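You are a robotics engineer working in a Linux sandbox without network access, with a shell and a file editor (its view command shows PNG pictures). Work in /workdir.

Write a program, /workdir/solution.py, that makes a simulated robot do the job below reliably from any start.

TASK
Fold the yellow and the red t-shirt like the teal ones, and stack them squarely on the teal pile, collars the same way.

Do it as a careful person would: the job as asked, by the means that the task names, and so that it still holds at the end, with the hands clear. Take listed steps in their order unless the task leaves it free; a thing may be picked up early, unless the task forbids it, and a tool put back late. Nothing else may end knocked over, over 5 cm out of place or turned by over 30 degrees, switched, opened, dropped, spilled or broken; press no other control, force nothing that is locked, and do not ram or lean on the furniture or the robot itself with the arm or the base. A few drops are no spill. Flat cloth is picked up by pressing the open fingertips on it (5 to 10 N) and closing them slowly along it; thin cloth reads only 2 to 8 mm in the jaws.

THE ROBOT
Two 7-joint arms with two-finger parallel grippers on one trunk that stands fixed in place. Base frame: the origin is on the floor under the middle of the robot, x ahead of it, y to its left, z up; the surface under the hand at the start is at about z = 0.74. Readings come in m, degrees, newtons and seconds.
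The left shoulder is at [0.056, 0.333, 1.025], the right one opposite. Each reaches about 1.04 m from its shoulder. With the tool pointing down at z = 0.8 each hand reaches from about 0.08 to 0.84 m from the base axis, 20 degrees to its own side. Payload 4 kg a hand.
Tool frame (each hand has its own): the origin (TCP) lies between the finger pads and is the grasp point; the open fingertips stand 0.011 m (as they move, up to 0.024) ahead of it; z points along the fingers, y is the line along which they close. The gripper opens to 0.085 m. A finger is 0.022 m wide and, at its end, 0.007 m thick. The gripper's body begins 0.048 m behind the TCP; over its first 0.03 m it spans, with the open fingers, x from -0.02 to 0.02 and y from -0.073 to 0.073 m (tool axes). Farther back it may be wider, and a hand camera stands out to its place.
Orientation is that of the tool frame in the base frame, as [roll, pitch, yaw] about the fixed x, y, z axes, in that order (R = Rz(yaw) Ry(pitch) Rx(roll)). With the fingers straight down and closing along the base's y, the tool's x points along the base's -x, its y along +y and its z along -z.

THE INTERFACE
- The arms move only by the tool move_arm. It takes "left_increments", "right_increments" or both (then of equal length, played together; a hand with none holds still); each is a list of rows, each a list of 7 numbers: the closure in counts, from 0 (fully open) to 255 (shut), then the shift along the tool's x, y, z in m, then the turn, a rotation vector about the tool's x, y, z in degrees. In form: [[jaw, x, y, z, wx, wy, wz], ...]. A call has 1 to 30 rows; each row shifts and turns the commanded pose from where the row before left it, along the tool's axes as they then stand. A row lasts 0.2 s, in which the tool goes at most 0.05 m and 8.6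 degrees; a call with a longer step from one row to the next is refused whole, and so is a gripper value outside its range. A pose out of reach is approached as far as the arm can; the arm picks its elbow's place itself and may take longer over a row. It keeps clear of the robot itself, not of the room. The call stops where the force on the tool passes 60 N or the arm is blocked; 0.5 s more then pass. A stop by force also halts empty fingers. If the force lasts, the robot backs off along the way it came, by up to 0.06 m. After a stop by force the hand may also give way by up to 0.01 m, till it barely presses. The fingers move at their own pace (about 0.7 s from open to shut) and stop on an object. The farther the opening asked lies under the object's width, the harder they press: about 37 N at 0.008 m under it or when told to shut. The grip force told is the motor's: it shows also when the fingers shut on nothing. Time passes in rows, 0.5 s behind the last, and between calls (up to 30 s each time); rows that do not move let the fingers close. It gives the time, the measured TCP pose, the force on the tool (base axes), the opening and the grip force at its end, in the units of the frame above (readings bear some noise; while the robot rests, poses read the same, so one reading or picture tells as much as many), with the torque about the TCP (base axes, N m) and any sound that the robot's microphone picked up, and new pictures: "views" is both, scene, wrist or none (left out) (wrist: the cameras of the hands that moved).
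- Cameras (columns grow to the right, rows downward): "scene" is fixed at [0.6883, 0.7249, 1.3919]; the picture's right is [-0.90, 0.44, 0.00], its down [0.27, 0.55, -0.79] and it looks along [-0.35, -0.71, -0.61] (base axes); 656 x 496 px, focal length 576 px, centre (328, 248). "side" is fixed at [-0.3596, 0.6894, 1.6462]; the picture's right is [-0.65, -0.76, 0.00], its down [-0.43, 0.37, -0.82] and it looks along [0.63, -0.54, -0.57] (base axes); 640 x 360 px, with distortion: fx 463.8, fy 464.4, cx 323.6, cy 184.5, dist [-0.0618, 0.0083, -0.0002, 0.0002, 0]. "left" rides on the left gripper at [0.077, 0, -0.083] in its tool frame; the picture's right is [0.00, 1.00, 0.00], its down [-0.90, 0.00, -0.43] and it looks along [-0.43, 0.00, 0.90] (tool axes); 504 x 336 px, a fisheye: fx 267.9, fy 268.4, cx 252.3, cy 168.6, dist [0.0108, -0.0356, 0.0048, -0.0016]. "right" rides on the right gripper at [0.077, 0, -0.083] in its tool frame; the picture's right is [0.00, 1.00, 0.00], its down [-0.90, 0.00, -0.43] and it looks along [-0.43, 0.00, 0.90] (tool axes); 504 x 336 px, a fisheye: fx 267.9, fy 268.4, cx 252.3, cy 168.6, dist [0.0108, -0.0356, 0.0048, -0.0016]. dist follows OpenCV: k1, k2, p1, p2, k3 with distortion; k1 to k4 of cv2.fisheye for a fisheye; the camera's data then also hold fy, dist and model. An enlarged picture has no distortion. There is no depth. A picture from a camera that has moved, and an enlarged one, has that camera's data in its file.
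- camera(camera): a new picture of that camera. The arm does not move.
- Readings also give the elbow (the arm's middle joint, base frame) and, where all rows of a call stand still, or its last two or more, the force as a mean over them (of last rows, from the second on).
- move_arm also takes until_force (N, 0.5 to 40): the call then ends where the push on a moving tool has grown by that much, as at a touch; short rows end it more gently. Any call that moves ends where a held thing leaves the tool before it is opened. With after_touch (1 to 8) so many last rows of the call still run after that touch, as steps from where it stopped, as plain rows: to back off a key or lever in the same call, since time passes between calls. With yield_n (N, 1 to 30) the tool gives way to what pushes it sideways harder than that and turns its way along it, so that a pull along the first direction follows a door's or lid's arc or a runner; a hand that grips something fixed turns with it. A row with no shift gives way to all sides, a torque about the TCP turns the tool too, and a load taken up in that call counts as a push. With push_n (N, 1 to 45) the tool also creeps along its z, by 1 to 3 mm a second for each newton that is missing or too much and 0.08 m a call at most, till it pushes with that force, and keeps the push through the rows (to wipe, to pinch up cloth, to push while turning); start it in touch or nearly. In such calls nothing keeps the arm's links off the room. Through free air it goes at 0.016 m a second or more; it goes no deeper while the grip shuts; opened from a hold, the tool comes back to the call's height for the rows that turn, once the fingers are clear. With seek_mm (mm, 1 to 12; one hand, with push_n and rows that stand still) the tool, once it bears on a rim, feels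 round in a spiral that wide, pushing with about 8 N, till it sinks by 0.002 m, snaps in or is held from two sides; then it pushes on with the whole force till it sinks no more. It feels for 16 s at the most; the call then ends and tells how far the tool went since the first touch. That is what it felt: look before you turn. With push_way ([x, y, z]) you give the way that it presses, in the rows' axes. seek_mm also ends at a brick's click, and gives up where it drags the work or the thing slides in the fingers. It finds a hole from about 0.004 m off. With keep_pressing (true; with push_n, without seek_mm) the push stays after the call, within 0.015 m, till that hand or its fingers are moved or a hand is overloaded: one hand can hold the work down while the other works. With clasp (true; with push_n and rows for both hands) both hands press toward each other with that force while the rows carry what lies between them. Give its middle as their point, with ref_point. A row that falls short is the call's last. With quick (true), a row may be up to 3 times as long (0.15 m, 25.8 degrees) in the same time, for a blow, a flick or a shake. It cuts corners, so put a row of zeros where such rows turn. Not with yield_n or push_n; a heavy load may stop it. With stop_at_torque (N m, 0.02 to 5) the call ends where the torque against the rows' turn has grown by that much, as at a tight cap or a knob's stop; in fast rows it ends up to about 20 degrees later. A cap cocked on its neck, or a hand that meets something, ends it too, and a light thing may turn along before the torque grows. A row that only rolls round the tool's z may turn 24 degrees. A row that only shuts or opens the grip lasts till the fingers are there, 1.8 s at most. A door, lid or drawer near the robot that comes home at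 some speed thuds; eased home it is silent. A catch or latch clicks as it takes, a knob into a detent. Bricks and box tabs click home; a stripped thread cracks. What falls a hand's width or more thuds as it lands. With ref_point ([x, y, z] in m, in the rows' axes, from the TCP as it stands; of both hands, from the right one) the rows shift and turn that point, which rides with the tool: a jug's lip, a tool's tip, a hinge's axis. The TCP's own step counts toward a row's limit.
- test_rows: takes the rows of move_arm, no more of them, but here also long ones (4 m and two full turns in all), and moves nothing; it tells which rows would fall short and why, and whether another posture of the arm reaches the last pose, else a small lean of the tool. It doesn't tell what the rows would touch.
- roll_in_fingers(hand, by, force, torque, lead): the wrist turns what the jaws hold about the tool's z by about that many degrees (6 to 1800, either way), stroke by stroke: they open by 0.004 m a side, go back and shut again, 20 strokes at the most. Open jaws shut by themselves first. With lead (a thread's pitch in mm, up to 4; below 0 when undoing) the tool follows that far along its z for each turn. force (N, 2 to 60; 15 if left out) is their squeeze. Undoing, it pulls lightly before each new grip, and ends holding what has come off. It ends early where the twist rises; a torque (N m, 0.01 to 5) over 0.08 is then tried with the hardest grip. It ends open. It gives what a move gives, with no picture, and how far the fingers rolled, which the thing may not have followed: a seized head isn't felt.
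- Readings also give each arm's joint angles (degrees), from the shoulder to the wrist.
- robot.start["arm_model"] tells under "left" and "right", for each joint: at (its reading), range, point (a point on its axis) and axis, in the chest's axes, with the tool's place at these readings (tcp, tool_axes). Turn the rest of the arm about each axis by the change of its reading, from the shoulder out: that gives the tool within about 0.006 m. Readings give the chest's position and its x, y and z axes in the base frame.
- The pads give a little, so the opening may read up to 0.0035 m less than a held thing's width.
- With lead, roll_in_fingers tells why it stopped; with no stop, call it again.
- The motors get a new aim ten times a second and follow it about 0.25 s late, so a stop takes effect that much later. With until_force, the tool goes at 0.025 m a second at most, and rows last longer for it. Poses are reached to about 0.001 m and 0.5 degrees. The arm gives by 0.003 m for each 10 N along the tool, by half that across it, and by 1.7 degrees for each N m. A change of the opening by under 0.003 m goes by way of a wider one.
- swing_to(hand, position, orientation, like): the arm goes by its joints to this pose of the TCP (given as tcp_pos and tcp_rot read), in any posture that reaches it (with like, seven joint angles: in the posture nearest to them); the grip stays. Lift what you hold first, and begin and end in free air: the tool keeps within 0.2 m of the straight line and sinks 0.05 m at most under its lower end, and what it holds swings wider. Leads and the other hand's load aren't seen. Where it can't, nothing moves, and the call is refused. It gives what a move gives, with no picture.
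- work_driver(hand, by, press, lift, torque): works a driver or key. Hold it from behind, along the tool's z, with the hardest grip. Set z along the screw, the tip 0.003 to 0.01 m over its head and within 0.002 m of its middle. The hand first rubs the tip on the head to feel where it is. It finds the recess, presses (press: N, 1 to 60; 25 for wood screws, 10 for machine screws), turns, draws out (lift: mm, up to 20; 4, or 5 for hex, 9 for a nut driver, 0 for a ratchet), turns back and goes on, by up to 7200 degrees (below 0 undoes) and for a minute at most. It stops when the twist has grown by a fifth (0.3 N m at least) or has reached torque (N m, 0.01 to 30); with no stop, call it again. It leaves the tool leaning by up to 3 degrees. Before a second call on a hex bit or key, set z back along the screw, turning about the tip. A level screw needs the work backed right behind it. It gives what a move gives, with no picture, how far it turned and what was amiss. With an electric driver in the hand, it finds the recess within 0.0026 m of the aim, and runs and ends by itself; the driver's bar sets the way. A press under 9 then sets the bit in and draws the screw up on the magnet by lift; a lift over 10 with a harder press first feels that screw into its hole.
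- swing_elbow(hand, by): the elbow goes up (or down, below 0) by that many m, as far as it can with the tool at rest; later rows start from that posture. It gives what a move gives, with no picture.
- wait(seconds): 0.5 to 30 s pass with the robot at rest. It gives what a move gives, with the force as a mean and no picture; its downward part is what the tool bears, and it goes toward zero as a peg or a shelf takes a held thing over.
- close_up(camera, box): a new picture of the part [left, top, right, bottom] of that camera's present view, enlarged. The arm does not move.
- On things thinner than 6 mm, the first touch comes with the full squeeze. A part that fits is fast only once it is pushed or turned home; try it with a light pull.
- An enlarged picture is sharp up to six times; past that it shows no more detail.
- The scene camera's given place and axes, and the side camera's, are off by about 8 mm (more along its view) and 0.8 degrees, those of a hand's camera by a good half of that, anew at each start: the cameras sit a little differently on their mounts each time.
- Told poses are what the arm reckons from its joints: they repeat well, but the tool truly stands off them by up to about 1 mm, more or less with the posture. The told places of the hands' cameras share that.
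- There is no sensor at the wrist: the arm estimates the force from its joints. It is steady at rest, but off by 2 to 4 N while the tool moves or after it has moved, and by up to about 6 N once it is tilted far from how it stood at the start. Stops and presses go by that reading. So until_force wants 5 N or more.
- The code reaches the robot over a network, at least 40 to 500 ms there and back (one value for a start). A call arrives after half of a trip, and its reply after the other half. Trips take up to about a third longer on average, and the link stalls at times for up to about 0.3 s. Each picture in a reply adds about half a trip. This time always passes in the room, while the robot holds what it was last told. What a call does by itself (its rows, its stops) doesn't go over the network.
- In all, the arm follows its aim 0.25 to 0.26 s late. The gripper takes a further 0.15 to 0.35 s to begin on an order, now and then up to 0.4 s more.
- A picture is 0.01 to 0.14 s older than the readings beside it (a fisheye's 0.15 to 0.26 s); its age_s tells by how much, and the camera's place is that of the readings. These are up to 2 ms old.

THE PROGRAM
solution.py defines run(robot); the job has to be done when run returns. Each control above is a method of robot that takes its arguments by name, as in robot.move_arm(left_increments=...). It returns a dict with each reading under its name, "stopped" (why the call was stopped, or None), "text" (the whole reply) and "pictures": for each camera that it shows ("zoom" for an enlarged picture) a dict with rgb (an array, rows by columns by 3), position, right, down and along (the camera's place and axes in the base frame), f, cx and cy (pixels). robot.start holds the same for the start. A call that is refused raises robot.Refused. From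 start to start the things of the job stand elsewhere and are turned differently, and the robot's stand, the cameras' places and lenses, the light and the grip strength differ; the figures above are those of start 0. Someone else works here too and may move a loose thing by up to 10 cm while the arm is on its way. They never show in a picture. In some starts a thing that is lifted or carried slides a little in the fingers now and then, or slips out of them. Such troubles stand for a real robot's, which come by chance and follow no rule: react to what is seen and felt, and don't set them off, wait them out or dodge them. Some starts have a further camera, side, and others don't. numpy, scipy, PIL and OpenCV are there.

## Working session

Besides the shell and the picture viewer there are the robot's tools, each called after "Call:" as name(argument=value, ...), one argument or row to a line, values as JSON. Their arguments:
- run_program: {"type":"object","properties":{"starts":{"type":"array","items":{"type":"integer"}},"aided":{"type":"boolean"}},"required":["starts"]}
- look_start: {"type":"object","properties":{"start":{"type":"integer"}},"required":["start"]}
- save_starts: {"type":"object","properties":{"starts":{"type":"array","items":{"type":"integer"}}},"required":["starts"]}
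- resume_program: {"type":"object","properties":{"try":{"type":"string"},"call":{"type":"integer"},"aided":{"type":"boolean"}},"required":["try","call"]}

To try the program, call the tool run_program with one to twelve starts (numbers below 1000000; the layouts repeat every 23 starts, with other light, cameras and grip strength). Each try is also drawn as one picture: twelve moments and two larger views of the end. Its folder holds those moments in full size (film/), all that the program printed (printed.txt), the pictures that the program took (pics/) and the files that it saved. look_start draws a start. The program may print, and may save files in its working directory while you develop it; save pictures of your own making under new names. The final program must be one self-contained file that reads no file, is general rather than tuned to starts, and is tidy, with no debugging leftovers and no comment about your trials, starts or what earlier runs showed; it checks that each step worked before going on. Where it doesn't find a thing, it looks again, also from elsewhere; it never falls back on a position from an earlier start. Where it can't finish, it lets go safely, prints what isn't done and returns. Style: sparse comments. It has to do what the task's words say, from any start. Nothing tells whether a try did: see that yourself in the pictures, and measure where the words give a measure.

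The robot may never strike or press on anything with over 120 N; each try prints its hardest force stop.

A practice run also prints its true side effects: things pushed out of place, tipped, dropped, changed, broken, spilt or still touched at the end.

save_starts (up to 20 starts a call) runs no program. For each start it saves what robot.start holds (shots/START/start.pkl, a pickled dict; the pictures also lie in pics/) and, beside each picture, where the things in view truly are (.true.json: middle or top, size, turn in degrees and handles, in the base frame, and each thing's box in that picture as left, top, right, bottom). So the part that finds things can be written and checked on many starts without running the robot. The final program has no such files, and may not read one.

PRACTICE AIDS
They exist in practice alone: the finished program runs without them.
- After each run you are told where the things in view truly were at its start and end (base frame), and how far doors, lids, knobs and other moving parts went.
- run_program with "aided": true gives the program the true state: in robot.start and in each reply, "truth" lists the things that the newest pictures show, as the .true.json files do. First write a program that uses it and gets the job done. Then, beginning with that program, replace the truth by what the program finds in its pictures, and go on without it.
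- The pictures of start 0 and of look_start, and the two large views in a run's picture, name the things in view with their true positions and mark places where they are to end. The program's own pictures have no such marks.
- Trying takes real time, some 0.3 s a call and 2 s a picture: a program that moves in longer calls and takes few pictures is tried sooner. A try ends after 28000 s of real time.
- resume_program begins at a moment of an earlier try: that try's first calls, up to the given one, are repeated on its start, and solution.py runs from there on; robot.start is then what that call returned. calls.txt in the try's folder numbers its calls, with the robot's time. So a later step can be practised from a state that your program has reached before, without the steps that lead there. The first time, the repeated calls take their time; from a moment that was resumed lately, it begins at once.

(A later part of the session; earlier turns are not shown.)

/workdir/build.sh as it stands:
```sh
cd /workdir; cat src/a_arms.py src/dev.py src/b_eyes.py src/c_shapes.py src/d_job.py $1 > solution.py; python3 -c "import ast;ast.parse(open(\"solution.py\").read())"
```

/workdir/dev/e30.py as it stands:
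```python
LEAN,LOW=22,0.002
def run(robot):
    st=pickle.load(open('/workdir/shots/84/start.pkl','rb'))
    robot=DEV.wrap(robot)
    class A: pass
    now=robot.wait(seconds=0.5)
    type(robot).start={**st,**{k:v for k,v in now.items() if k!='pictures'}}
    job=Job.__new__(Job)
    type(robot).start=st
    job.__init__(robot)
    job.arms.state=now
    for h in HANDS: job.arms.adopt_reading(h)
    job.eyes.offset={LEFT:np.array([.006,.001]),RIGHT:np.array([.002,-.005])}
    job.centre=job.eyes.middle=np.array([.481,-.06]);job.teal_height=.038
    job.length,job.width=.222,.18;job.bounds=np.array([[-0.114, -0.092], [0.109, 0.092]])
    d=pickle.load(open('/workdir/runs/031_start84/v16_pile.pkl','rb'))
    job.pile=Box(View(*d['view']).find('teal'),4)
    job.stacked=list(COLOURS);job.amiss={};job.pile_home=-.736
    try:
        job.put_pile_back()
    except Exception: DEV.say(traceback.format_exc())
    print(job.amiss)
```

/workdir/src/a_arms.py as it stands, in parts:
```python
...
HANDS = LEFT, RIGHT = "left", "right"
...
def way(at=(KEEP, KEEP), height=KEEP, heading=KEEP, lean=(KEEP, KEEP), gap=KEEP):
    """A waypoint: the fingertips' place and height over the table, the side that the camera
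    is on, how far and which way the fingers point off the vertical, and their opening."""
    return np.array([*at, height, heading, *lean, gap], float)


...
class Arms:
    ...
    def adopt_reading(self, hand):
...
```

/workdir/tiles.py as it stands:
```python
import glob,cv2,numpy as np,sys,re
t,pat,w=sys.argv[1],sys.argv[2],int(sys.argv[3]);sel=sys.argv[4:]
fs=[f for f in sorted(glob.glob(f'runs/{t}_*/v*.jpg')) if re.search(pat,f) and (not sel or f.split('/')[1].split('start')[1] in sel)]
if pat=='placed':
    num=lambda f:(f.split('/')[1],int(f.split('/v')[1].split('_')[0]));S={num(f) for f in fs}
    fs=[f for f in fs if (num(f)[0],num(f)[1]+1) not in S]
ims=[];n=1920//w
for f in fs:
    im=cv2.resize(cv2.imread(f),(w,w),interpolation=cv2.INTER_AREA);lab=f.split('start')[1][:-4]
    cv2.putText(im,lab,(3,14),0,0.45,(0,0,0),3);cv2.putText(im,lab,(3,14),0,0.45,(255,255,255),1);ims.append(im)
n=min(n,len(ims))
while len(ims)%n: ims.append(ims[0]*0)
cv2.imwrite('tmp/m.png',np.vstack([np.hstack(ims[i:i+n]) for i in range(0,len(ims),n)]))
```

Call:
resume_program(
  try="031_start84",
  call=315,
  aided=true,
)

```text
start 84: the program ran to its end; ended at 977 s after 21 calls; force stops 0; side effects: none; picture: runs/033_start84/film.png
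truly, at the start (base frame, m): yellow t-shirt middle [0.492, -0.038, 0.766], its own corners (two of the hem, then the upper outer ends) [[0.509, -0.048, 0.741], [0.485, 0.015, 0.741], [0.469, 0.054, 0.745], [0.545, -0.121, 0.741]], the middle of its top edge [0.511, 0.075, 0.741], 24% lying open; red t-shirt middle [0.71, -0.703, 0.766], its own corners (two of the hem, then the upper outer ends) [[0.727, -0.694, 0.741], [0.661, -0.68, 0.741], [0.62, -0.672, 0.745], [0.809, -0.704, 0.741]], the middle of its top edge [0.625, -0.625, 0.741], 24% lying open; folded teal t-shirt middle [0.385, -0.735, 0.771], turned -89.0 degrees; folded teal t-shirt middle [0.395, -0.731, 0.75], turned -91.0 degrees
truly, at the end (base frame, m): yellow t-shirt middle [0.377, -0.728, 0.792], its own corners (two of the hem, then the upper outer ends) [[0.476, -0.709, 0.786], [0.476, -0.755, 0.787], [0.426, -0.68, 0.797], [0.42, -0.686, 0.79]], the middle of its top edge [0.493, -0.732, 0.783], 27% lying open; red t-shirt middle [0.376, -0.732, 0.814], its own corners (two of the hem, then the upper outer ends) [[0.474, -0.72, 0.798], [0.468, -0.774, 0.807], [0.418, -0.73, 0.814], [0.439, -0.777, 0.824]], the middle of its top edge [0.482, -0.734, 0.796], 26% lying open
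{}
```

```bash
cd /workdir; cut -c1-250 runs/033_start84/log.txt; python3 tiles.py 033 'push|placed' 400
```

```text
  [2] swing t=938.5 right [-8.0, 17.0, -32.0, 118.0, 34.0, 61.0, 50.0] [-8.0, 18.0, -31.0, 118.0, 34.0, 60.0, 51.0] None
  [3] n30 t=945.5 real=1417 l [0.468 0.331 1.034] e[-2  1  3] w85.1 F[ 0 -2  0] q[  44   64  123   93  -59  117 -175] r [ 0.382 -0.348  0.925] e[0 0 0] w85.1 F[-2 -1  0] q[ -8  18 -31 118  35  60  50] left hand out of reach, approached as far as the 
  [4] n13 t=946.3 real=1417 l [0.468 0.331 1.034] e[-2  1  3] w85.1 F[ 0 -1  0] q[  44   64  123   94  -59  117 -175] r [ 0.382 -0.348  0.925] e[0 0 0] w85.1 F[-1 -1  0] q[ -8  18 -31 118  35  60  50] left hand out of reach, approached as far as the 
  [5] n5 t=947.9 real=1418 r [ 0.381 -0.348  0.758] e[-1  0  0] w85.1 F[ 0 -1  1] q[  5  41 -17 127  60  37  19]
  [6] n8 t=950.2 real=1432 r [ 0.38  -0.44   0.758] e[-2  0  1] w85.1 F[-3  4  4] q[ -7  39 -10 130  70  31  25]
push [0.382, -0.444] [-3.3, 3.7, 4.4] [([0.374, -0.541, 0.792], None), ([0.373, -0.545, 0.814], None), ([0.381, -0.543, 0.771], 0), ([0.391, -0.546, 0.75], 0)]
  [8] n8 t=952.6 real=1455 r [ 0.381 -0.503  0.759] e[-1 -1  2] w85.7 F[1 0 2] q[-15  39  -6 130  75  27  32]
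push [0.382, -0.506] [0.8, 0.5, 2.4] [([0.376, -0.604, 0.792], None), ([0.374, -0.608, 0.814], None), ([0.382, -0.604, 0.771], 0), ([0.392, -0.608, 0.75], 0)]
  [10] n8 t=955.0 real=1477 r [ 0.38  -0.565  0.759] e[-1  0  2] w85.1 F[-1  4  5] q[-23  40  -4 126  76  24  41]
push [0.382, -0.569] [-1.1, 4.2, 4.7] [([0.377, -0.667, 0.792], None), ([0.375, -0.672, 0.814], None), ([0.383, -0.667, 0.771], 0), ([0.393, -0.671, 0.75], 0)]
  [12] n8 t=957.4 real=1499 r [ 0.38  -0.627  0.76 ] e[-2  0  3] w85.1 F[-3  3  5] q[-32  40  -4 122  74  22  52]
elbow -0.479 call 12
push [0.382, -0.631] [-2.8, 3.1, 4.6] [([0.377, -0.728, 0.792], None), ([0.376, -0.732, 0.814], None), ([0.383, -0.727, 0.771], 0), ([0.393, -0.732, 0.75], 0)]
  [14] n9 t=960.1 real=1505 r [ 0.38  -0.587  0.927] e[-1  0  2] w85.1 F[ 0 -2  0] q[-46  19 -27 116  42  47  85]
pushed [([0.377, -0.728, 0.792], None), ([0.376, -0.732, 0.814], None), ([0.383, -0.727, 0.771], 0), ([0.393, -0.732, 0.75], 0)]
  [16] swing t=970.3 left [-0.0, 15.0, -1.0, 92.0, 0.0, 73.0, -1.0] [-1.0, 15.0, -1.0, 92.0, 0.0, 73.0, 0.0] None
  [17] swing t=975.0 right [-53.0, 17.0, 35.0, 60.0, -36.0, 102.0, 77.0] [-54.0, 17.0, 34.0, 60.0, -36.0, 102.0, 77.0] None
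  [18] n1 t=975.9 real=1514 l [0.47  0.33  1.031] e[0 0 0] w85.1 F[ 0 -1 -2] q[-1 15 -1 92  0 74  0] r [ 0.302 -0.733  1.234] e[0 0 0] w85.1 F[-2  0  1] q[-54  17  34  60 -36 102  77]
SHOW v06_pile ('teal', 'yellow', 'red') call 19 centre [0.386, -0.733] angle 1.906 size [0.225, 0.183] top None
  [20] n1 t=977.0 real=1516 l [0.47  0.33  1.031] e[0 0 0] w85.1 F[ 0  0 -2] q[-1 15 -1 91  0 74  0] r [ 0.304 -0.732  1.235] e[ 0 -1  1] w85.1 F[-4  0  0] q[-54  17  34  60 -36 102  78]
SHOW v07_placed red call 21 size [0.22, 0.182, 0.006] off [-0.004, -0.001, -0.002, 0.006] turn 1.842 collar [0.218, -0.01] pile [0.386, -0.733, 1.906] top 0.836
```

View /workdir/tmp/m.png

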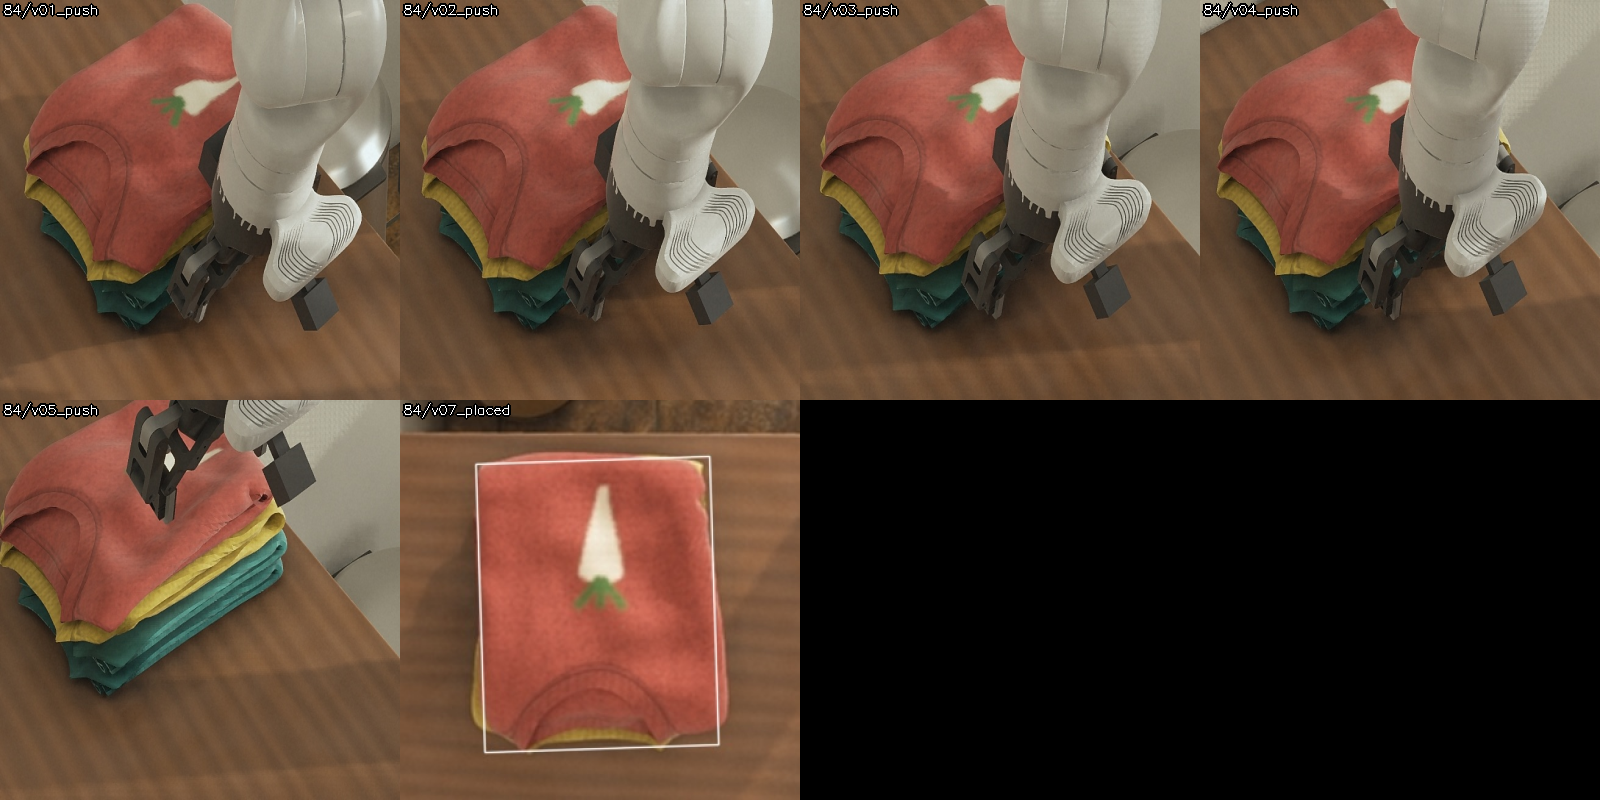

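```bash
cd /workdir && python3 - <<'E'
s=open('dev/e30.py').read()
s=s.replace("    for h in HANDS: job.arms.adopt_reading(h)","    for h in HANDS: job.arms.way[h][3]=0;job.arms.adopt_reading(h)").replace("LEAN,LOW=22,0.002","LEAN,LOW=17,0.002")
open('dev/e30.py','w').write(s)
E
sh build.sh dev/e30.py
```

```text
(no output)
```

Call:
resume_program(
  try="031_start84",
  call=315,
  aided=true,
)

```text
start 84: the program ran to its end; ended at 960 s after 19 calls; force stops 0; side effects: none; picture: runs/034_start84/film.png
truly, at the start (base frame, m): yellow t-shirt middle [0.492, -0.038, 0.766], its own corners (two of the hem, then the upper outer ends) [[0.509, -0.048, 0.741], [0.485, 0.015, 0.741], [0.469, 0.054, 0.745], [0.545, -0.121, 0.741]], the middle of its top edge [0.511, 0.075, 0.741], 24% lying open; red t-shirt middle [0.71, -0.703, 0.766], its own corners (two of the hem, then the upper outer ends) [[0.727, -0.694, 0.741], [0.661, -0.68, 0.741], [0.62, -0.672, 0.745], [0.809, -0.704, 0.741]], the middle of its top edge [0.625, -0.625, 0.741], 24% lying open; folded teal t-shirt middle [0.385, -0.735, 0.771], turned -89.0 degrees; folded teal t-shirt middle [0.395, -0.731, 0.75], turned -91.0 degrees
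truly, at the end (base frame, m): yellow t-shirt middle [0.382, -0.731, 0.792], its own corners (two of the hem, then the upper outer ends) [[0.48, -0.71, 0.786], [0.48, -0.757, 0.787], [0.43, -0.682, 0.797], [0.424, -0.688, 0.79]], the middle of its top edge [0.498, -0.734, 0.783], 26% lying open; red t-shirt middle [0.38, -0.735, 0.814], its own corners (two of the hem, then the upper outer ends) [[0.478, -0.722, 0.798], [0.473, -0.775, 0.807], [0.422, -0.732, 0.814], [0.444, -0.779, 0.824]], the middle of its top edge [0.487, -0.735, 0.796], 26% lying open
{}
```

```bash
cd /workdir; grep -E '^push|SHOW| e\[' runs/034_start84/log.txt | cut -c1-200; sed -i 's/^LEAN,LOW=.*/LEAN,LOW=22,0.000/' dev/e30.py; sh build.sh dev/e30.py
```

```text
  [3] n1 t=939.8 real=3 l [0.469 0.33  1.032] e[-1  0  1] w85.1 F[ 0 -1  0] q[ 0 15  0 92  0 73  0] r [ 0.382 -0.349  0.925] e[0 0 0] w85.1 F[-2 -1  0] q[-10  16 -27 118  28  56  60]
  [4] n5 t=941.4 real=5 r [ 0.383 -0.349  0.756] e[ 1 -1 -1] w85.1 F[ 0 -1  0] q[  4  39 -11 128  55  29  29]
  [5] n8 t=943.6 real=20 r [ 0.382 -0.442  0.756] e[ 1 -1 -1] w85.1 F[-1  2  0] q[ -8  38  -6 130  62  23  38]
push [0.382, -0.444] [-1.2, 1.9, -0.5] [([0.375, -0.542, 0.792], None), ([0.374, -0.546, 0.814], None), ([0.382, -0.544, 0.771], 0), ([0.393, -0.546, 0.75], 0)]
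  [7] n8 t=946.1 real=40 r [ 0.383 -0.504  0.755] e[ 1  0 -1] w85.1 F[-2  2  2] q[-18  38  -4 128  64  21  47]
push [0.382, -0.506] [-2.2, 1.7, 2.5] [([0.378, -0.604, 0.792], None), ([0.377, -0.609, 0.814], None), ([0.384, -0.605, 0.771], 0), ([0.395, -0.608, 0.75], 0)]
  [9] n8 t=948.4 real=57 r [ 0.383 -0.566  0.756] e[ 1 -1 -1] w85.1 F[-1  0  1] q[-28  39  -5 124  63  21  58]
push [0.382, -0.569] [-1.2, 0.2, 0.7] [([0.38, -0.668, 0.792], None), ([0.379, -0.672, 0.814], None), ([0.386, -0.667, 0.771], 0), ([0.397, -0.67, 0.75], 0)]
  [11] n8 t=950.8 real=76 r [ 0.383 -0.628  0.755] e[ 1  0 -1] w85.1 F[-2  3  1] q[-39  41  -8 118  61  23  70]
push [0.382, -0.631] [-2.2, 2.9, 1.3] [([0.382, -0.731, 0.792], None), ([0.38, -0.735, 0.814], None), ([0.387, -0.728, 0.771], 0), ([0.398, -0.732, 0.75], 0)]
  [13] n9 t=953.7 real=79 r [ 0.383 -0.588  0.923] e[ 1  0 -1] w85.1 F[-1 -2  2] q[-48  20 -26 113  34  47  95]
pushed [([0.382, -0.731, 0.792], None), ([0.38, -0.735, 0.814], None), ([0.387, -0.728, 0.771], 0), ([0.398, -0.732, 0.75], 0)]
  [16] n1 t=959.0 real=83 l [0.47  0.331 1.032] e[0 1 1] w85.1 F[-1  0  0] q[ 0 15  0 92  0 73  0] r [ 0.303 -0.733  1.233] e[ 0  0 -1] w85.1 F[-4 -1  0] q[-54  16  32  61 -35 101  77]
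SHOW v06_pile ('teal', 'yellow', 'red') call 17 centre [0.389, -0.736] angle 3.145 size [0.221, 0.183] top None
  [18] n1 t=960.2 real=84 l [0.47  0.33  1.031] e[0 0 0] w85.1 F[0 0 0] q[ 0 15  0 92  0 74  0] r [ 0.309 -0.732  1.235] e[0 0 1] w85.1 F[-3 -2  0] q[-54  17  32  60 -36 101  77]
SHOW v07_placed red call 19 size [0.22, 0.181, 0.006] off [-0.002, 0.0, -0.001, 0.005] turn 1.206 collar [0.218, -0.01] pile [0.389, -0.736, 3.145] top 0.836
```

Call:
resume_program(
  try="031_start84",
  call=315,
  aided=true,
)

```text
start 84: the program ran to its end; ended at 961 s after 19 calls; force stops 0; side effects: none; picture: runs/035_start84/film.png
truly, at the start (base frame, m): yellow t-shirt middle [0.492, -0.038, 0.766], its own corners (two of the hem, then the upper outer ends) [[0.509, -0.048, 0.741], [0.485, 0.015, 0.741], [0.469, 0.054, 0.745], [0.545, -0.121, 0.741]], the middle of its top edge [0.511, 0.075, 0.741], 24% lying open; red t-shirt middle [0.71, -0.703, 0.766], its own corners (two of the hem, then the upper outer ends) [[0.727, -0.694, 0.741], [0.661, -0.68, 0.741], [0.62, -0.672, 0.745], [0.809, -0.704, 0.741]], the middle of its top edge [0.625, -0.625, 0.741], 24% lying open; folded teal t-shirt middle [0.385, -0.735, 0.771], turned -89.0 degrees; folded teal t-shirt middle [0.395, -0.731, 0.75], turned -91.0 degrees
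truly, at the end (base frame, m): yellow t-shirt middle [0.382, -0.732, 0.792], its own corners (two of the hem, then the upper outer ends) [[0.481, -0.712, 0.786], [0.481, -0.758, 0.787], [0.431, -0.683, 0.797], [0.425, -0.689, 0.79]], the middle of its top edge [0.499, -0.735, 0.783], 26% lying open; red t-shirt middle [0.381, -0.736, 0.814], its own corners (two of the hem, then the upper outer ends) [[0.479, -0.723, 0.798], [0.473, -0.777, 0.807], [0.423, -0.733, 0.814], [0.445, -0.78, 0.824]], the middle of its top edge [0.487, -0.736, 0.796], 26% lying open
{}
```

```bash
cd /workdir; ls runs | tail -4; grep -E '^push|SHOW| e\[' runs/035_start84/log.txt | cut -c1-200
```

```text
031_start84
033_start84
034_start84
035_start84
  [3] n1 t=939.8 real=4 l [0.47  0.33  1.031] e[0 0 0] w85.1 F[ 0 -1  0] q[ 0 15  0 92  0 73  0] r [ 0.382 -0.348  0.926] e[0 0 1] w85.1 F[-2 -1  0] q[ -8  18 -31 118  34  61  51]
  [4] n5 t=941.4 real=5 r [ 0.382 -0.349  0.755] e[ 0 -1  0] w85.1 F[-1 -1  2] q[  5  41 -16 128  61  37  18]
  [5] n8 t=943.7 real=21 r [ 0.382 -0.441  0.756] e[ 0 -1  1] w85.1 F[-1  1  0] q[ -6  40 -10 130  71  30  24]
push [0.382, -0.444] [-1.2, 0.9, -0.4] [([0.375, -0.542, 0.792], None), ([0.374, -0.546, 0.814], None), ([0.381, -0.544, 0.771], 0), ([0.392, -0.546, 0.75], 0)]
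  [7] n8 t=946.1 real=42 r [ 0.382 -0.504  0.756] e[ 1 -1  1] w85.1 F[-1  1  1] q[-15  39  -6 130  76  26  30]
push [0.382, -0.506] [-1.4, 1.2, 1.3] [([0.378, -0.605, 0.792], None), ([0.376, -0.609, 0.814], None), ([0.384, -0.606, 0.771], 0), ([0.395, -0.609, 0.75], 0)]
  [9] n8 t=948.5 real=63 r [ 0.383 -0.566  0.757] e[ 1 -1  2] w85.1 F[-1  0  1] q[-23  40  -3 127  78  23  40]
push [0.382, -0.569] [-1.2, 0.5, 1.2] [([0.38, -0.668, 0.792], None), ([0.379, -0.672, 0.814], None), ([0.386, -0.667, 0.771], 0), ([0.397, -0.67, 0.75], 0)]
  [11] n8 t=950.9 real=85 r [ 0.383 -0.628  0.757] e[ 1 -1  2] w85.1 F[-2  2  1] q[-32  41  -3 122  75  22  52]
push [0.382, -0.631] [-2.0, 1.8, 0.8] [([0.382, -0.732, 0.792], None), ([0.381, -0.736, 0.814], None), ([0.388, -0.729, 0.771], 0), ([0.399, -0.733, 0.75], 0)]
  [13] n9 t=953.6 real=89 r [ 0.382 -0.587  0.927] e[0 0 2] w85.1 F[-1 -1  1] q[-46  19 -27 116  42  47  85]
pushed [([0.382, -0.732, 0.792], None), ([0.381, -0.736, 0.814], None), ([0.388, -0.729, 0.771], 0), ([0.399, -0.733, 0.75], 0)]
  [16] n1 t=959.3 real=93 l [0.47  0.33  1.031] e[0 0 0] w85.1 F[-2  0  0] q[ 0 15  0 92  0 73  0] r [ 0.302 -0.734  1.234] e[ 0  0 -1] w85.1 F[-3 -2  0] q[-54  17  34  60 -36 102  78]
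SHOW v06_pile ('teal', 'yellow', 'red') call 17 centre [0.391, -0.736] angle 2.352 size [0.224, 0.183] top None
  [18] n1 t=960.4 real=94 l [0.47  0.329 1.031] e[ 0 -1  0] w85.1 F[0 0 0] q[ 0 15  0 92  0 74  0] r [ 0.309 -0.734  1.235] e[0 0 1] w85.1 F[-3 -2  3] q[-53  17  33  59 -36 102  77]
SHOW v07_placed red call 19 size [0.22, 0.181, 0.006] off [-0.002, 0.001, -0.001, 0.006] turn 1.547 collar [0.216, -0.01] pile [0.391, -0.736, 2.352] top 0.836
```

```bash
cd /workdir; for d in runs/031_start*; do echo == ${d##*t}; grep -E 'SHOW v[0-9]+_(turned|carry|placed)|^misfit|MISHAP' $d/log.txt | sed -E 's/SHOW v[0-9]+_//; s/call [0-9]+ //; s/ pile \[.*top/ top/; s/ angle.*//' | cut -c1-150; done | awk '/^misfit/{m=$0;next} /^turned/{print m} {print}' | head -150
```

```text
== 46
misfit 7.1579999923706055 loop 0.179 up False collar -0.002
turned yellow size [0.441, 0.178, 0.009, 0.01]
carry yellow size [0.223, 0.18, 0.004] top 0.778
placed yellow size [0.229, 0.184, 0.005] off [-0.005, 0.0, 0.002, 0.007] turn 0.691 collar [0.223, 0.008] top 0.825
placed yellow size [0.234, 0.185, 0.004] off [-0.009, -0.0, 0.002, 0.007] turn 0.512 collar [0.228, 0.004] top 0.817
MISHAP! the sides are folded askew
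misfit 4.678999900817871 loop 0.19 up False collar -0.016
turned red size [0.441, 0.175, 0.007, 0.006]
placed yellow size [0.233, 0.185, 0.004] off [-0.009, 0.001, 0.003, 0.007] turn 0.434 collar [0.227, 0.006] top 0.817
carry red size [0.225, 0.175, 0.005] top 0.779
placed red size [0.222, 0.179, 0.005] off [0.014, -0.009, 0.011, -0.006] turn -0.552 collar [0.208, -0.002] top 0.842
placed red size [0.225, 0.178, 0.005] off [0.012, -0.012, 0.011, -0.011] turn -1.633 collar [0.209, -0.002] top 0.836
== 48
misfit 7.442999839782715 loop 0.193 up False collar 0.004
turned yellow size [0.43, 0.176, 0.009, 0.016]
carry yellow size [0.224, 0.179, 0.006] top 0.778
placed yellow size [0.22, 0.185, 0.005] off [0.011, -0.006, 0.013, 0.007] turn -1.133 collar [0.214, -0.004] top 0.819
placed yellow size [0.224, 0.184, 0.006] off [0.008, -0.006, 0.015, 0.007] turn -1.822 collar [0.218, -0.006] top 0.812
misfit 7.172999858856201 loop 0.178 up False collar 0.008
turned red size [0.435, 0.171, 0.013, 0.018]
placed yellow size [0.224, 0.184, 0.006] off [0.008, -0.006, 0.015, 0.006] turn -1.847 collar [0.218, -0.006] top 0.812
carry red size [0.218, 0.173, 0.008] top 0.782
placed red size [0.225, 0.172, 0.01] off [-0.006, 0.003, -0.002, 0.004] turn 1.284 collar [0.215, -0.012] top 0.842
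placed red size [0.227, 0.17, 0.009] off [-0.012, 0.004, -0.006, 0.002] turn 0.742 collar [0.213, -0.014] top 0.835
== 50
misfit 4.980999946594238 loop 0.175 up False collar -0.004
turned yellow size [0.44, 0.173, 0.008, -0.004]
carry yellow size [0.221, 0.172, 0.007] top 0.782
placed yellow size [0.219, 0.177, 0.011] off [0.005, -0.001, 0.006, 0.007] turn 0.365 collar [0.205, 0.01] top 0.82
placed yellow size [0.226, 0.176, 0.013] off [-0.002, -0.001, 0.007, 0.008] turn 0.054 collar [0.208, 0.008] top 0.818
MISHAP the cloth is not in the fingers
MISHAP the cloth is not in the fingers
MISHAP the cloth is not in the fingers
misfit 7.6620001792907715 loop 0.184 up False collar -0.002
turned red size [0.43, 0.169, 0.013, -0.008]
placed yellow size [0.226, 0.176, 0.013] off [-0.001, -0.001, 0.007, 0.008] turn 0.072 collar [0.208, 0.008] top 0.818
carry red size [0.212, 0.173, 0.008] top 0.782
placed red size [0.215, 0.176, 0.009] off [-0.005, 0.001, -0.001, 0.009] turn -1.768 collar [0.219, 0.006] top 0.845
placed red size [0.222, 0.178, 0.009] off [-0.012, -0.001, -0.002, 0.01] turn -4.34 collar [0.222, 0.01] top 0.833
== 52
misfit 7.0269999504089355 loop 0.189 up False collar -0.018
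turned yellow size [0.44, 0.171, 0.006, 0.004]
carry yellow size [0.22, 0.174, 0.003] top 0.778
placed yellow size [0.222, 0.179, 0.005] off [-0.006, 0.002, -0.004, 0.004] turn 1.714 collar [0.214, 0.006] top 0.82
placed yellow size [0.23, 0.179, 0.005] off [-0.011, 0.001, -0.003, 0.003] turn 0.979 collar [0.218, 0.006] top 0.813
misfit 4.629000186920166 loop 0.211 up False collar -0.006
turned red size [0.442, 0.171, 0.01, -0.01]
placed yellow size [0.23, 0.179, 0.005] off [-0.011, 0.001, -0.002, 0.003] turn 1.114 collar [0.218, 0.006] top 0.813
carry red size [0.22, 0.176, 0.005] top 0.778
placed red size [0.222, 0.176, 0.007] off [0.003, -0.006, 0.005, 0.001] turn -4.01 collar [0.214, 0.012] top 0.839
placed red size [0.228, 0.176, 0.008] off [-0.002, -0.006, 0.006, 0.0] turn -3.944 collar [0.214, 0.008] top 0.832
== 55
misfit 5.632999897003174 loop 0.203 up False collar -0.006
turned yellow size [0.439, 0.172, 0.007, 0.0]
carry yellow size [0.221, 0.173, 0.004] top 0.777
placed yellow size [0.215, 0.173, 0.006] off [0.013, -0.006, 0.011, -0.003] turn -2.604 collar [0.205, 0.016] top 0.828
placed yellow size [0.221, 0.174, 0.005] off [0.009, -0.003, 0.012, -0.003] turn -1.82 collar [0.209, 0.016] top 0.817
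misfit 5.144000053405762 loop 0.188 up False collar 0.006
turned red size [0.438, 0.17, 0.005, -0.006]
placed yellow size [0.222, 0.173, 0.005] off [0.009, -0.003, 0.012, -0.004] turn -1.871 collar [0.208, 0.016] top 0.817
carry red size [0.215, 0.172, 0.003] top 0.78
placed red size [0.221, 0.178, 0.007] off [0.005, -0.009, 0.009, -0.001] turn -1.32 collar [0.215, 0.012] top 0.839
placed red size [0.222, 0.179, 0.006] off [0.002, -0.009, 0.006, -0.001] turn -1.623 collar [0.214, 0.012] top 0.834
== 57
misfit 5.584000110626221 loop 0.171 up False collar -0.02
turned yellow size [0.443, 0.171, 0.006, 0.0]
carry yellow size [0.221, 0.176, 0.005] top 0.779
placed yellow size [0.216, 0.175, 0.009] off [-0.004, -0.001, -0.006, 0.003] turn -0.69 collar [0.208, 0.006] top 0.824
placed yellow size [0.223, 0.174, 0.01] off [-0.008, -0.0, -0.004, 0.004] turn -1.331 collar [0.213, 0.006] top 0.818
misfit 5.742000102996826 loop 0.201 up False collar -0.0
turned red size [0.436, 0.174, 0.011, -0.004]
placed yellow size [0.225, 0.176, 0.009] off [-0.009, -0.001, -0.005, 0.003] turn -1.268 collar [0.213, 0.006] top 0.818
carry red size [0.22, 0.179, 0.003] top 0.787
placed red size [0.22, 0.185, 0.004] off [-0.001, -0.001, -0.004, 0.005] turn 0.18 collar [0.214, 0.004] top 0.847
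placed red size [0.225, 0.185, 0.005] off [-0.007, -0.002, -0.003, 0.005] turn 0.116 collar [0.215, 0.006] top 0.839
== 58
misfit 5.730999946594238 loop 0.178 up False collar -0.024
turned yellow size [0.44, 0.178, 0.014, 0.004]
carry yellow size [0.222, 0.18, 0.004] top 0.778
placed yellow size [0.231, 0.179, 0.006] off [-0.002, -0.002, 0.008, -0.0] turn -0.811 collar [0.221, 0.002] top 0.821
placed yellow size [0.238, 0.179, 0.005] off [-0.006, 0.0, 0.009, 0.0] turn 0.766 collar [0.224, -0.004] top 0.814
misfit 7.61899995803833 loop 0.172 up False collar -0.022
turned red size [0.449, 0.169, 0.011, 0.01]
placed yellow size [0.237, 0.179, 0.005] off [-0.006, -0.0, 0.009, -0.0] turn 0.455 collar [0.223, -0.002] top 0.814
carry red size [0.223, 0.175, 0.006] top 0.776
placed red size [0.225, 0.175, 0.004] off [-0.012, -0.006, -0.012, -0.007] turn -2.36 collar [0.213, -0.008] top 0.838
placed red size [0.223, 0.177, 0.004] off [-0.014, -0.009, -0.017, -0.008] turn -2.788 collar [0.209, -0.008] top 0.837
== 61
misfit 6.193999767303467 loop 0.172 up False collar -0.02
turned yellow size [0.445, 0.177, 0.009, 0.002]
carry yellow size [0.214, 0.179, 0.004] top 0.78
placed yellow size [0.225, 0.179, 0.004] off [0.002, 0.002, 0.007, 0.003] turn -0.755 collar [0.215, 0.002] top 0.822
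placed yellow size [0.232, 0.179, 0.005] off [-0.004, 0.002, 0.008, 0.004] turn -1.389 collar [0.218, 0.004] top 0.817
misfit 7.007999897003174 loop 0.18 up False collar -0.002
turned red size [0.437, 0.175, 0.005, 0.002]
placed yellow size [0.232, 0.179, 0.005] off [-0.004, 0.002, 0.008, 0.005] turn -1.281 collar [0.218, 0.002] top 0.817
carry red size [0.221, 0.176, 0.005] top 0.779
placed red size [0.213, 0.18, 0.005] off [0.006, -0.0, -0.004, 0.004] turn -0.31 collar [0.215, 0.004] top 0.841
placed red size [0.216, 0.18, 0.004] off [-0.0, -0.0, -0.006, 0.002] turn 0.277 collar [0.214, 0.004] top 0.835
placed red size [0.217, 0.179, 0.004] off [-0.005, -0.023, -0.008, -0.022] turn 1.745 collar [0.215, 0.002] top 0.836
== 62
misfit 6.97599983215332 loop 0.173 up False collar -0.02
turned yellow size [0.44, 0.18, 0.008, -0.012]
carry yellow size [0.216, 0.184, 0.004] top 0.777
placed yellow size [0.22, 0.187, 0.005] off [0.008, -0.005, 0.008, 0.005] turn -0.257 collar [0.222, 0.008] top 0.82
placed yellow size [0.224, 0.188, 0.006] off [0.003, -0.006, 0.008, 0.005] turn -0.867 collar [0.226, 0.008] top 0.815
misfit 4.994999885559082 loop 0.171 up False collar -0.02
turned red size [0.438, 0.171, 0.01, 0.01]
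placed yellow size [0.224, 0.188, 0.006] off [0.003, -0.006, 0.008, 0.005] turn -0.801 collar [0.226, 0.008] top 0.815
carry red size [0.218, 0.176, 0.004] top 0.774
placed red size [0.222, 0.183, 0.008] off [-0.001, -0.011, -0.003, -0.001] turn -2.67 collar [0.224, -0.004] top 0.839
placed red size [0.221, 0.183, 0.009] off [-0.004, -0.011, -0.003, 0.0] turn -2.338 collar [0.223, -0.006] top 0.835
== 65
misfit 4.796999931335449 loop 0.186 up False collar -0.024
turned yellow size [0.441, 0.167, 0.008, 0.012]
carry yellow size [0.224, 0.171, 0.004] top 0.777
placed yellow size [0.224, 0.171, 0.005] off [0.001, 0.007, 0.003, 0.006] turn 3.236 collar [0.214, -0.01] top 0.828
placed yellow size [0.23, 0.17, 0.005] off [-0.005, 0.007, 0.005, 0.003] turn 3.06 collar [0.218, -0.012] top 0.818
misfit 6.815999984741211 loop 0.212 up False collar -0.014
turned red size [0.439, 0.174, 0.011, 0.006]
placed yellow size [0.231, 0.17, 0.005] off [-0.005, 0.007, 0.004, 0.003] turn 3.298 collar [0.217, -0.012] top 0.818
carry red size [0.216, 0.176, 0.005] top 0.779
placed red size [0.217, 0.187, 0.007] off [0.001, -0.005, -0.004, 0.012] turn 1.376 collar [0.213, 0.002] top 0.837
placed red size [0.222, 0.186, 0.007] off [-0.004, -0.006, -0.003, 0.009] turn 1.146 collar [0.218, 0.002] top 0.833
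== 66
misfit 4.9720001220703125 loop 0.18 up False collar -0.022
turned yellow size [0.439, 0.171, 0.011, -0.004]
carry yellow size [0.219, 0.175, 0.007] top 0.787
placed yellow size [0.226, 0.174, 0.01] off [-0.003, 0.001, 0.001, 0.005] turn 1.759 collar [0.22, 0.0] top 0.824
placed yellow size [0.232, 0.174, 0.01] off [-0.007, -0.001, 0.002, 0.007] turn 2.732 collar [0.222, -0.002] top 0.816
misfit 6.307000160217285 loop 0.188 up False collar 0.008
turned red size [0.442, 0.177, 0.01, 0.004]
placed yellow size [0.232, 0.174, 0.01] off [-0.007, -0.001, 0.002, 0.007] turn 2.964 collar [0.222, -0.004] top 0.816
carry red size [0.224, 0.182, 0.007] top 0.779
placed red size [0.22, 0.186, 0.008] off [-0.004, -0.008, -0.009, 0.004] turn -0.771 collar [0.212, -0.006] top 0.842
placed red size [0.222, 0.185, 0.007] off [-0.008, -0.007, -0.011, 0.005] turn -1.34 collar [0.212, -0.004] top 0.839
== 84
misfit 6.6479997634887695 loop 0.187 up False collar -0.02
turned yellow size [0.439, 0.172, 0.007, 0.004]
carry yellow size [0.218, 0.175, 0.004] top 0.776
placed yellow size [0.222, 0.177, 0.008] off [0.005, -0.009, 0.005, -0.002] turn -2.117 collar [0.218, 0.004] top 0.817
placed yellow size [0.229, 0.178, 0.008] off [-0.001, -0.01, 0.007, -0.001] turn -2.438 collar [0.221, 0.004] top 0.812
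misfit 6.440000057220459 loop 0.204 up False collar -0.02
turned red size [0.439, 0.174, 0.014, 0.012]
placed yellow size [0.23, 0.178, 0.008] off [-0.001, -0.009, 0.006, -0.002] turn -2.29 collar [0.222, 0.006] top 0.812
carry red size [0.213, 0.176, 0.004] top 0.782
placed red size [0.216, 0.18, 0.005] off [0.003, 0.001, 0.001, 0.007] turn 2.142 collar [0.218, -0.006] top 0.84
placed red size [0.221, 0.181, 0.006] off [-0.002, 0.0, -0.001, 0.007] turn 2.146 collar [0.217, -0.01] top 0.836
placed red size [0.219, 0.18, 0.006] off [-0.004, -0.011, -0.004, -0.008] turn 0.942 collar [0.217, -0.01] top 0.836
```

```bash
cd /workdir && grep -H "held thing" runs/0{28,30,31}_start*/log.txt | cut -c1-260; echo; grep -hE "stopped|out of reach|REFUSED|LEANT" runs/031_start*/log.txt | sed -E 's/.*q\[[^]]*\]//; s/[0-9.]+/N/g' | sort | uniq -c | sort -rn | cut -c1-220 | head; ls runs/031_start46/pics | tail -5; cat runs/031_start46/pics/$(ls runs/031_start46/pics | grep json | tail -1) | head -c 700
```

```text
runs/028_start41/log.txt:  [290] n3 t=860.6 real=1840 l [0.707 0.308 1.165] e[  1 -71   0] w0.0 F[0 2 0] q[ -4  41 -21  29  16  96  88] r [ 0.707 -0.128  1.163] e[ 1 74 -2] w2.5 F[0 0 0] q[ 12  43 -21  25  17  93  64] stopped in row 2 (left hand): the held thi
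runs/030_start33/log.txt:  [370] n4 t=1023.9 real=2674 l [0.447 0.246 1.224] e[  1 -82   1] w0.0 F[ 0  0 -1] q[ -3  14 -23  59   6 107  65] r [ 0.444 -0.168  1.224] e[-1 84  0] w2.0 F[1 0 1] q[ 16  15 -11  56   3 106  23] stopped in row 3 (left hand): the held
runs/030_start38/log.txt:  [77] n15 t=250.9 real=555 l [0.457 0.034 1.086] e[ 87 -76 -78] w0.0 F[-2  2  4] q[ 30  26 -10  67   4  88  69] r [ 0.361 -0.231  1.084] e[ -9   4 -80] w2.4 F[ 1 -1 -1] q[-17   2 -36  98   1  80  52] stopped in row 13 (left hand): the
runs/030_start38/log.txt:MISHAP stopped in row 13 (left hand): the held thing left the tool; the commanded pose is now the measured one
runs/031_start50/log.txt:  [238] n3 t=702.9 real=2213 l [0.657 0.247 1.164] e[ -1 -81   0] w0.0 F[-1  1  2] q[  8  41   0  25   0 107 -96] r [ 0.658 -0.172  1.164] e[ 0 81 -1] w3.5 F[-2 -2 -2] q[  8  45 -34  21  28 108  67] stopped in row 2 (left hand): the he
runs/031_start66/log.txt:  [372] n9 t=1120.9 real=3451 r [ 0.377 -0.51   0.759] e[  -2  -26 -167] w85.1 F[0 0 2] q[-16  40  -9 130  81  31  26] stopped in row 4 (right hand): the held thing left the tool; the commanded pose is now the measured one

    175  stopped in row N (right hand): the force on the tool changed by as much as was asked; the commanded pose now lies on the row's line, as far along as the tool got
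     76  stopped in row N (left hand): the force on the tool changed by as much as was asked; the commanded pose now lies on the row's line, as far along as the tool got
     12 REFUSED swing_to it found no way there; nothing moved
      1  stopped in row N (right hand): the held thing left the tool; the commanded pose is now the measured one
      1  stopped in row N (left hand): the held thing left the tool; the commanded pose is now the measured one
457_zoom.png
479_zoom.json
479_zoom.png
480_zoom.json
480_zoom.png
{"position": [-0.0642, 0.4254, 1.5887], "right": [-0.6248, -0.7808, 0.0], "down": [-0.5665, 0.4533, -0.6882], "along": [0.5373, -0.43, -0.7255], "f": 1833.9, "cx": -298.0, "cy": 362.9, "age_s": 0.052}
```

```bash
cd /workdir && cat dev/mock.py | head -70; cat dev/placed.py; cat ed.py; du -sh runs; df -h . | tail -1
```

```text
# smoke test: kinematic robot + recorded silhouettes.  usage: mock.py [solution.py] [run dir] [view numbers...]
import sys,glob,pickle
src=sys.argv[1] if len(sys.argv)>1 else 'solution.py'
exec(open(src).read())
d=sys.argv[2] if len(sys.argv)>2 else 'runs/025_start31'
seq=[int(a) for a in sys.argv[3:]] or [2,2,3,4,5,6,7,9,12,12,13,13,14,15,16,17,18,19,12,20,23,23]
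def patch(n):
    if n==9:
        p=patch(20);p.colour='yellow';return p
    k=pickle.load(open(glob.glob(f'{d}/v{abs(n):02d}_*.pkl')[0],'rb'));v=View(*k['view']);p=v.find(k['colour'])
    if n<0:
        for a in ('rgb','seen','hue','warmth'): setattr(v,a,np.ascontiguousarray(np.rot90(getattr(v,a))))
        p=v.find(k['colour'])
    return p
class Robot:
    class Refused(Exception): pass
    start=pickle.load(open('shots/7/start.pkl','rb'))
    def __init__(s): s.st=dict(s.start,text='',stopped=None);s.n=0
    def move_arm(s,**k):
        s.n+=1;s.st["time"]+=6
        for h in HANDS:
            rows=k.get(h+'_increments') or []
            assert len(rows)<=30
            for r in rows:
                assert 0<=r[0]<=255 and np.isfinite(r).all(),r
                R=Rotation.from_euler('xyz',s.st[h+'_tcp_rot'],degrees=True);p=s.st[h+'_tcp_pos']+R.apply(r[1:4])
                if 'until_force' in k and (p[2]<(.80 if p[1]<-.3 else .764) or abs(R.apply(r[1:4])[1])>.01): break
                s.st[h+'_tcp_pos']=p;s.st[h+'_tcp_rot']=(R*Rotation.from_rotvec(r[4:],degrees=True)).as_euler('xyz',degrees=True)
                s.st[h+'_gripper_width']=max(.003,.085*(1-r[0]/255))
        return dict(s.st)
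    def swing_to(s,hand,position,orientation,like): s.st[hand+'_tcp_pos']=np.array(position);s.st[hand+'_tcp_rot']=orientation;s.st[hand+'_joint angles']=like;return dict(s.st)
    def swing_elbow(s,**k): return dict(s.st)
    def wait(s,**k): return dict(s.st)
    def camera(s,**k): return dict(s.st)
pushed=0
pp=Job.find_pile
def push(s,shift=0):
    global pushed
    pushed+=shift;pp(s,shift)
    if shift: print('push',shift)
Job.find_pile=push
def look(self,colour,*a,**k):
    if 'teal' in colour:
        p=patch(1)
        if os.environ.get('FAR'):
            v=p.view;v.low=v.low+[0,-.4+pushed];p=v.find('teal')
        return p
    while patch(seq[0]).colour!=colour and len(seq)>1: seq.pop(0)
    return patch(seq.pop(0) if len(seq)>1 else seq[0])
Eyes.look=look;Eyes.search=lambda self,c,*a,**k:patch({'teal':1,'yellow':2,"red":13}[c])
if 'DEV' in globals():
    Dev.say=lambda s,*a:print(*a) if str(a[0]).startswith(('MISHAP','Trace')) else None
    Dev.show=lambda s,tag,*a,**k:print(tag,end=' ')
if 'DEV' in globals():
    rl=Arms.reachable_lean;mv=Arms.move
    def move(s,*steps,**k):
        for st in steps:
            for h in HANDS:
                if h in st:
                    g=s.completed(h,st[h]);e=rl(s,h,g[:2],g[2],g[4:6])-g[4:6]
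                    if np.hypot(*e)>2 and os.environ.get('LEAN'): print('\n  lean',h,g[:3],g[4:6].round(),e.round(),end='')
        mv(s,*steps,**k)
    pl=Arms.plan
    def plan(s,step,hands,pace):
        r=pl(s,step,hands,pace)
        for h in hands:
            q=s.posture(h,*s.pose[h])
            if (abs(q[6])>155 or q[5]>112) and q[5]>0 and s.way[h][5]>-30: print('\n  JOINT',h,s.way[h][:6],q.round(),end='')
        return r
    Arms.plan=plan
import glob,pickle,sys
exec(open('solution.py').read())
for t in sys.argv[1:]:
 fs=sorted(glob.glob(f'runs/{t}_*/v*_placed.pkl'));num=lambda f:(f.split('/')[1],int(f.split('/v')[1].split('_')[0]));S={num(f) for f in fs}
 for f in fs:
    if (num(f)[0],num(f)[1]+1) in S: continue
    k=pickle.load(open(f,'rb'));v=View(*k['view']);p=v.find(k['colour']);t=k['truth'][k['colour']];b=Box(p,0);c,s=b.collar_on_top()
    teal=np.array(k['truth']['folded0.77']['centre'][:2]);C=np.array(t['corners'])[:,:2]-teal;n=np.array(t['neck'][:2])
    I=lambda x:(np.array(x)*1000).round().astype(int)
    print(f[5:8],f.split('start')[1][:-11],k['colour'][0],'size',I([b.length,b.width,b.overhang]),'fill %.2f'%(p.area/b.length/b.width),'ang %.0f'%b.angle,'collar',I(c-[b.length,0]),'%.2f'%s,'true',I(b.local(n)-[b.length,0]),'neck-teal',I(n-teal),'back',I(np.sort(C[:,0])[:2]),'seen',I(p.low-teal),I(p.high-teal))
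def sub(path, old, new):
    s=open(path).read(); assert s.count(old)==1,(s.count(old),old); open(path,'w').write(s.replace(old,new))
def between(path,a,b,new):
    s=open(path).read(); i=s.index(a); j=s.index(b,i) if b else len(s); open(path,'w').write(s[:i]+new+s[j:])
A='src/a_arms.py';B='src/b_eyes.py';C='src/c_shapes.py';J='src/d_job.py'
3.1G	runs
/dev/vda        252G  4.6G   77G   6% /
```

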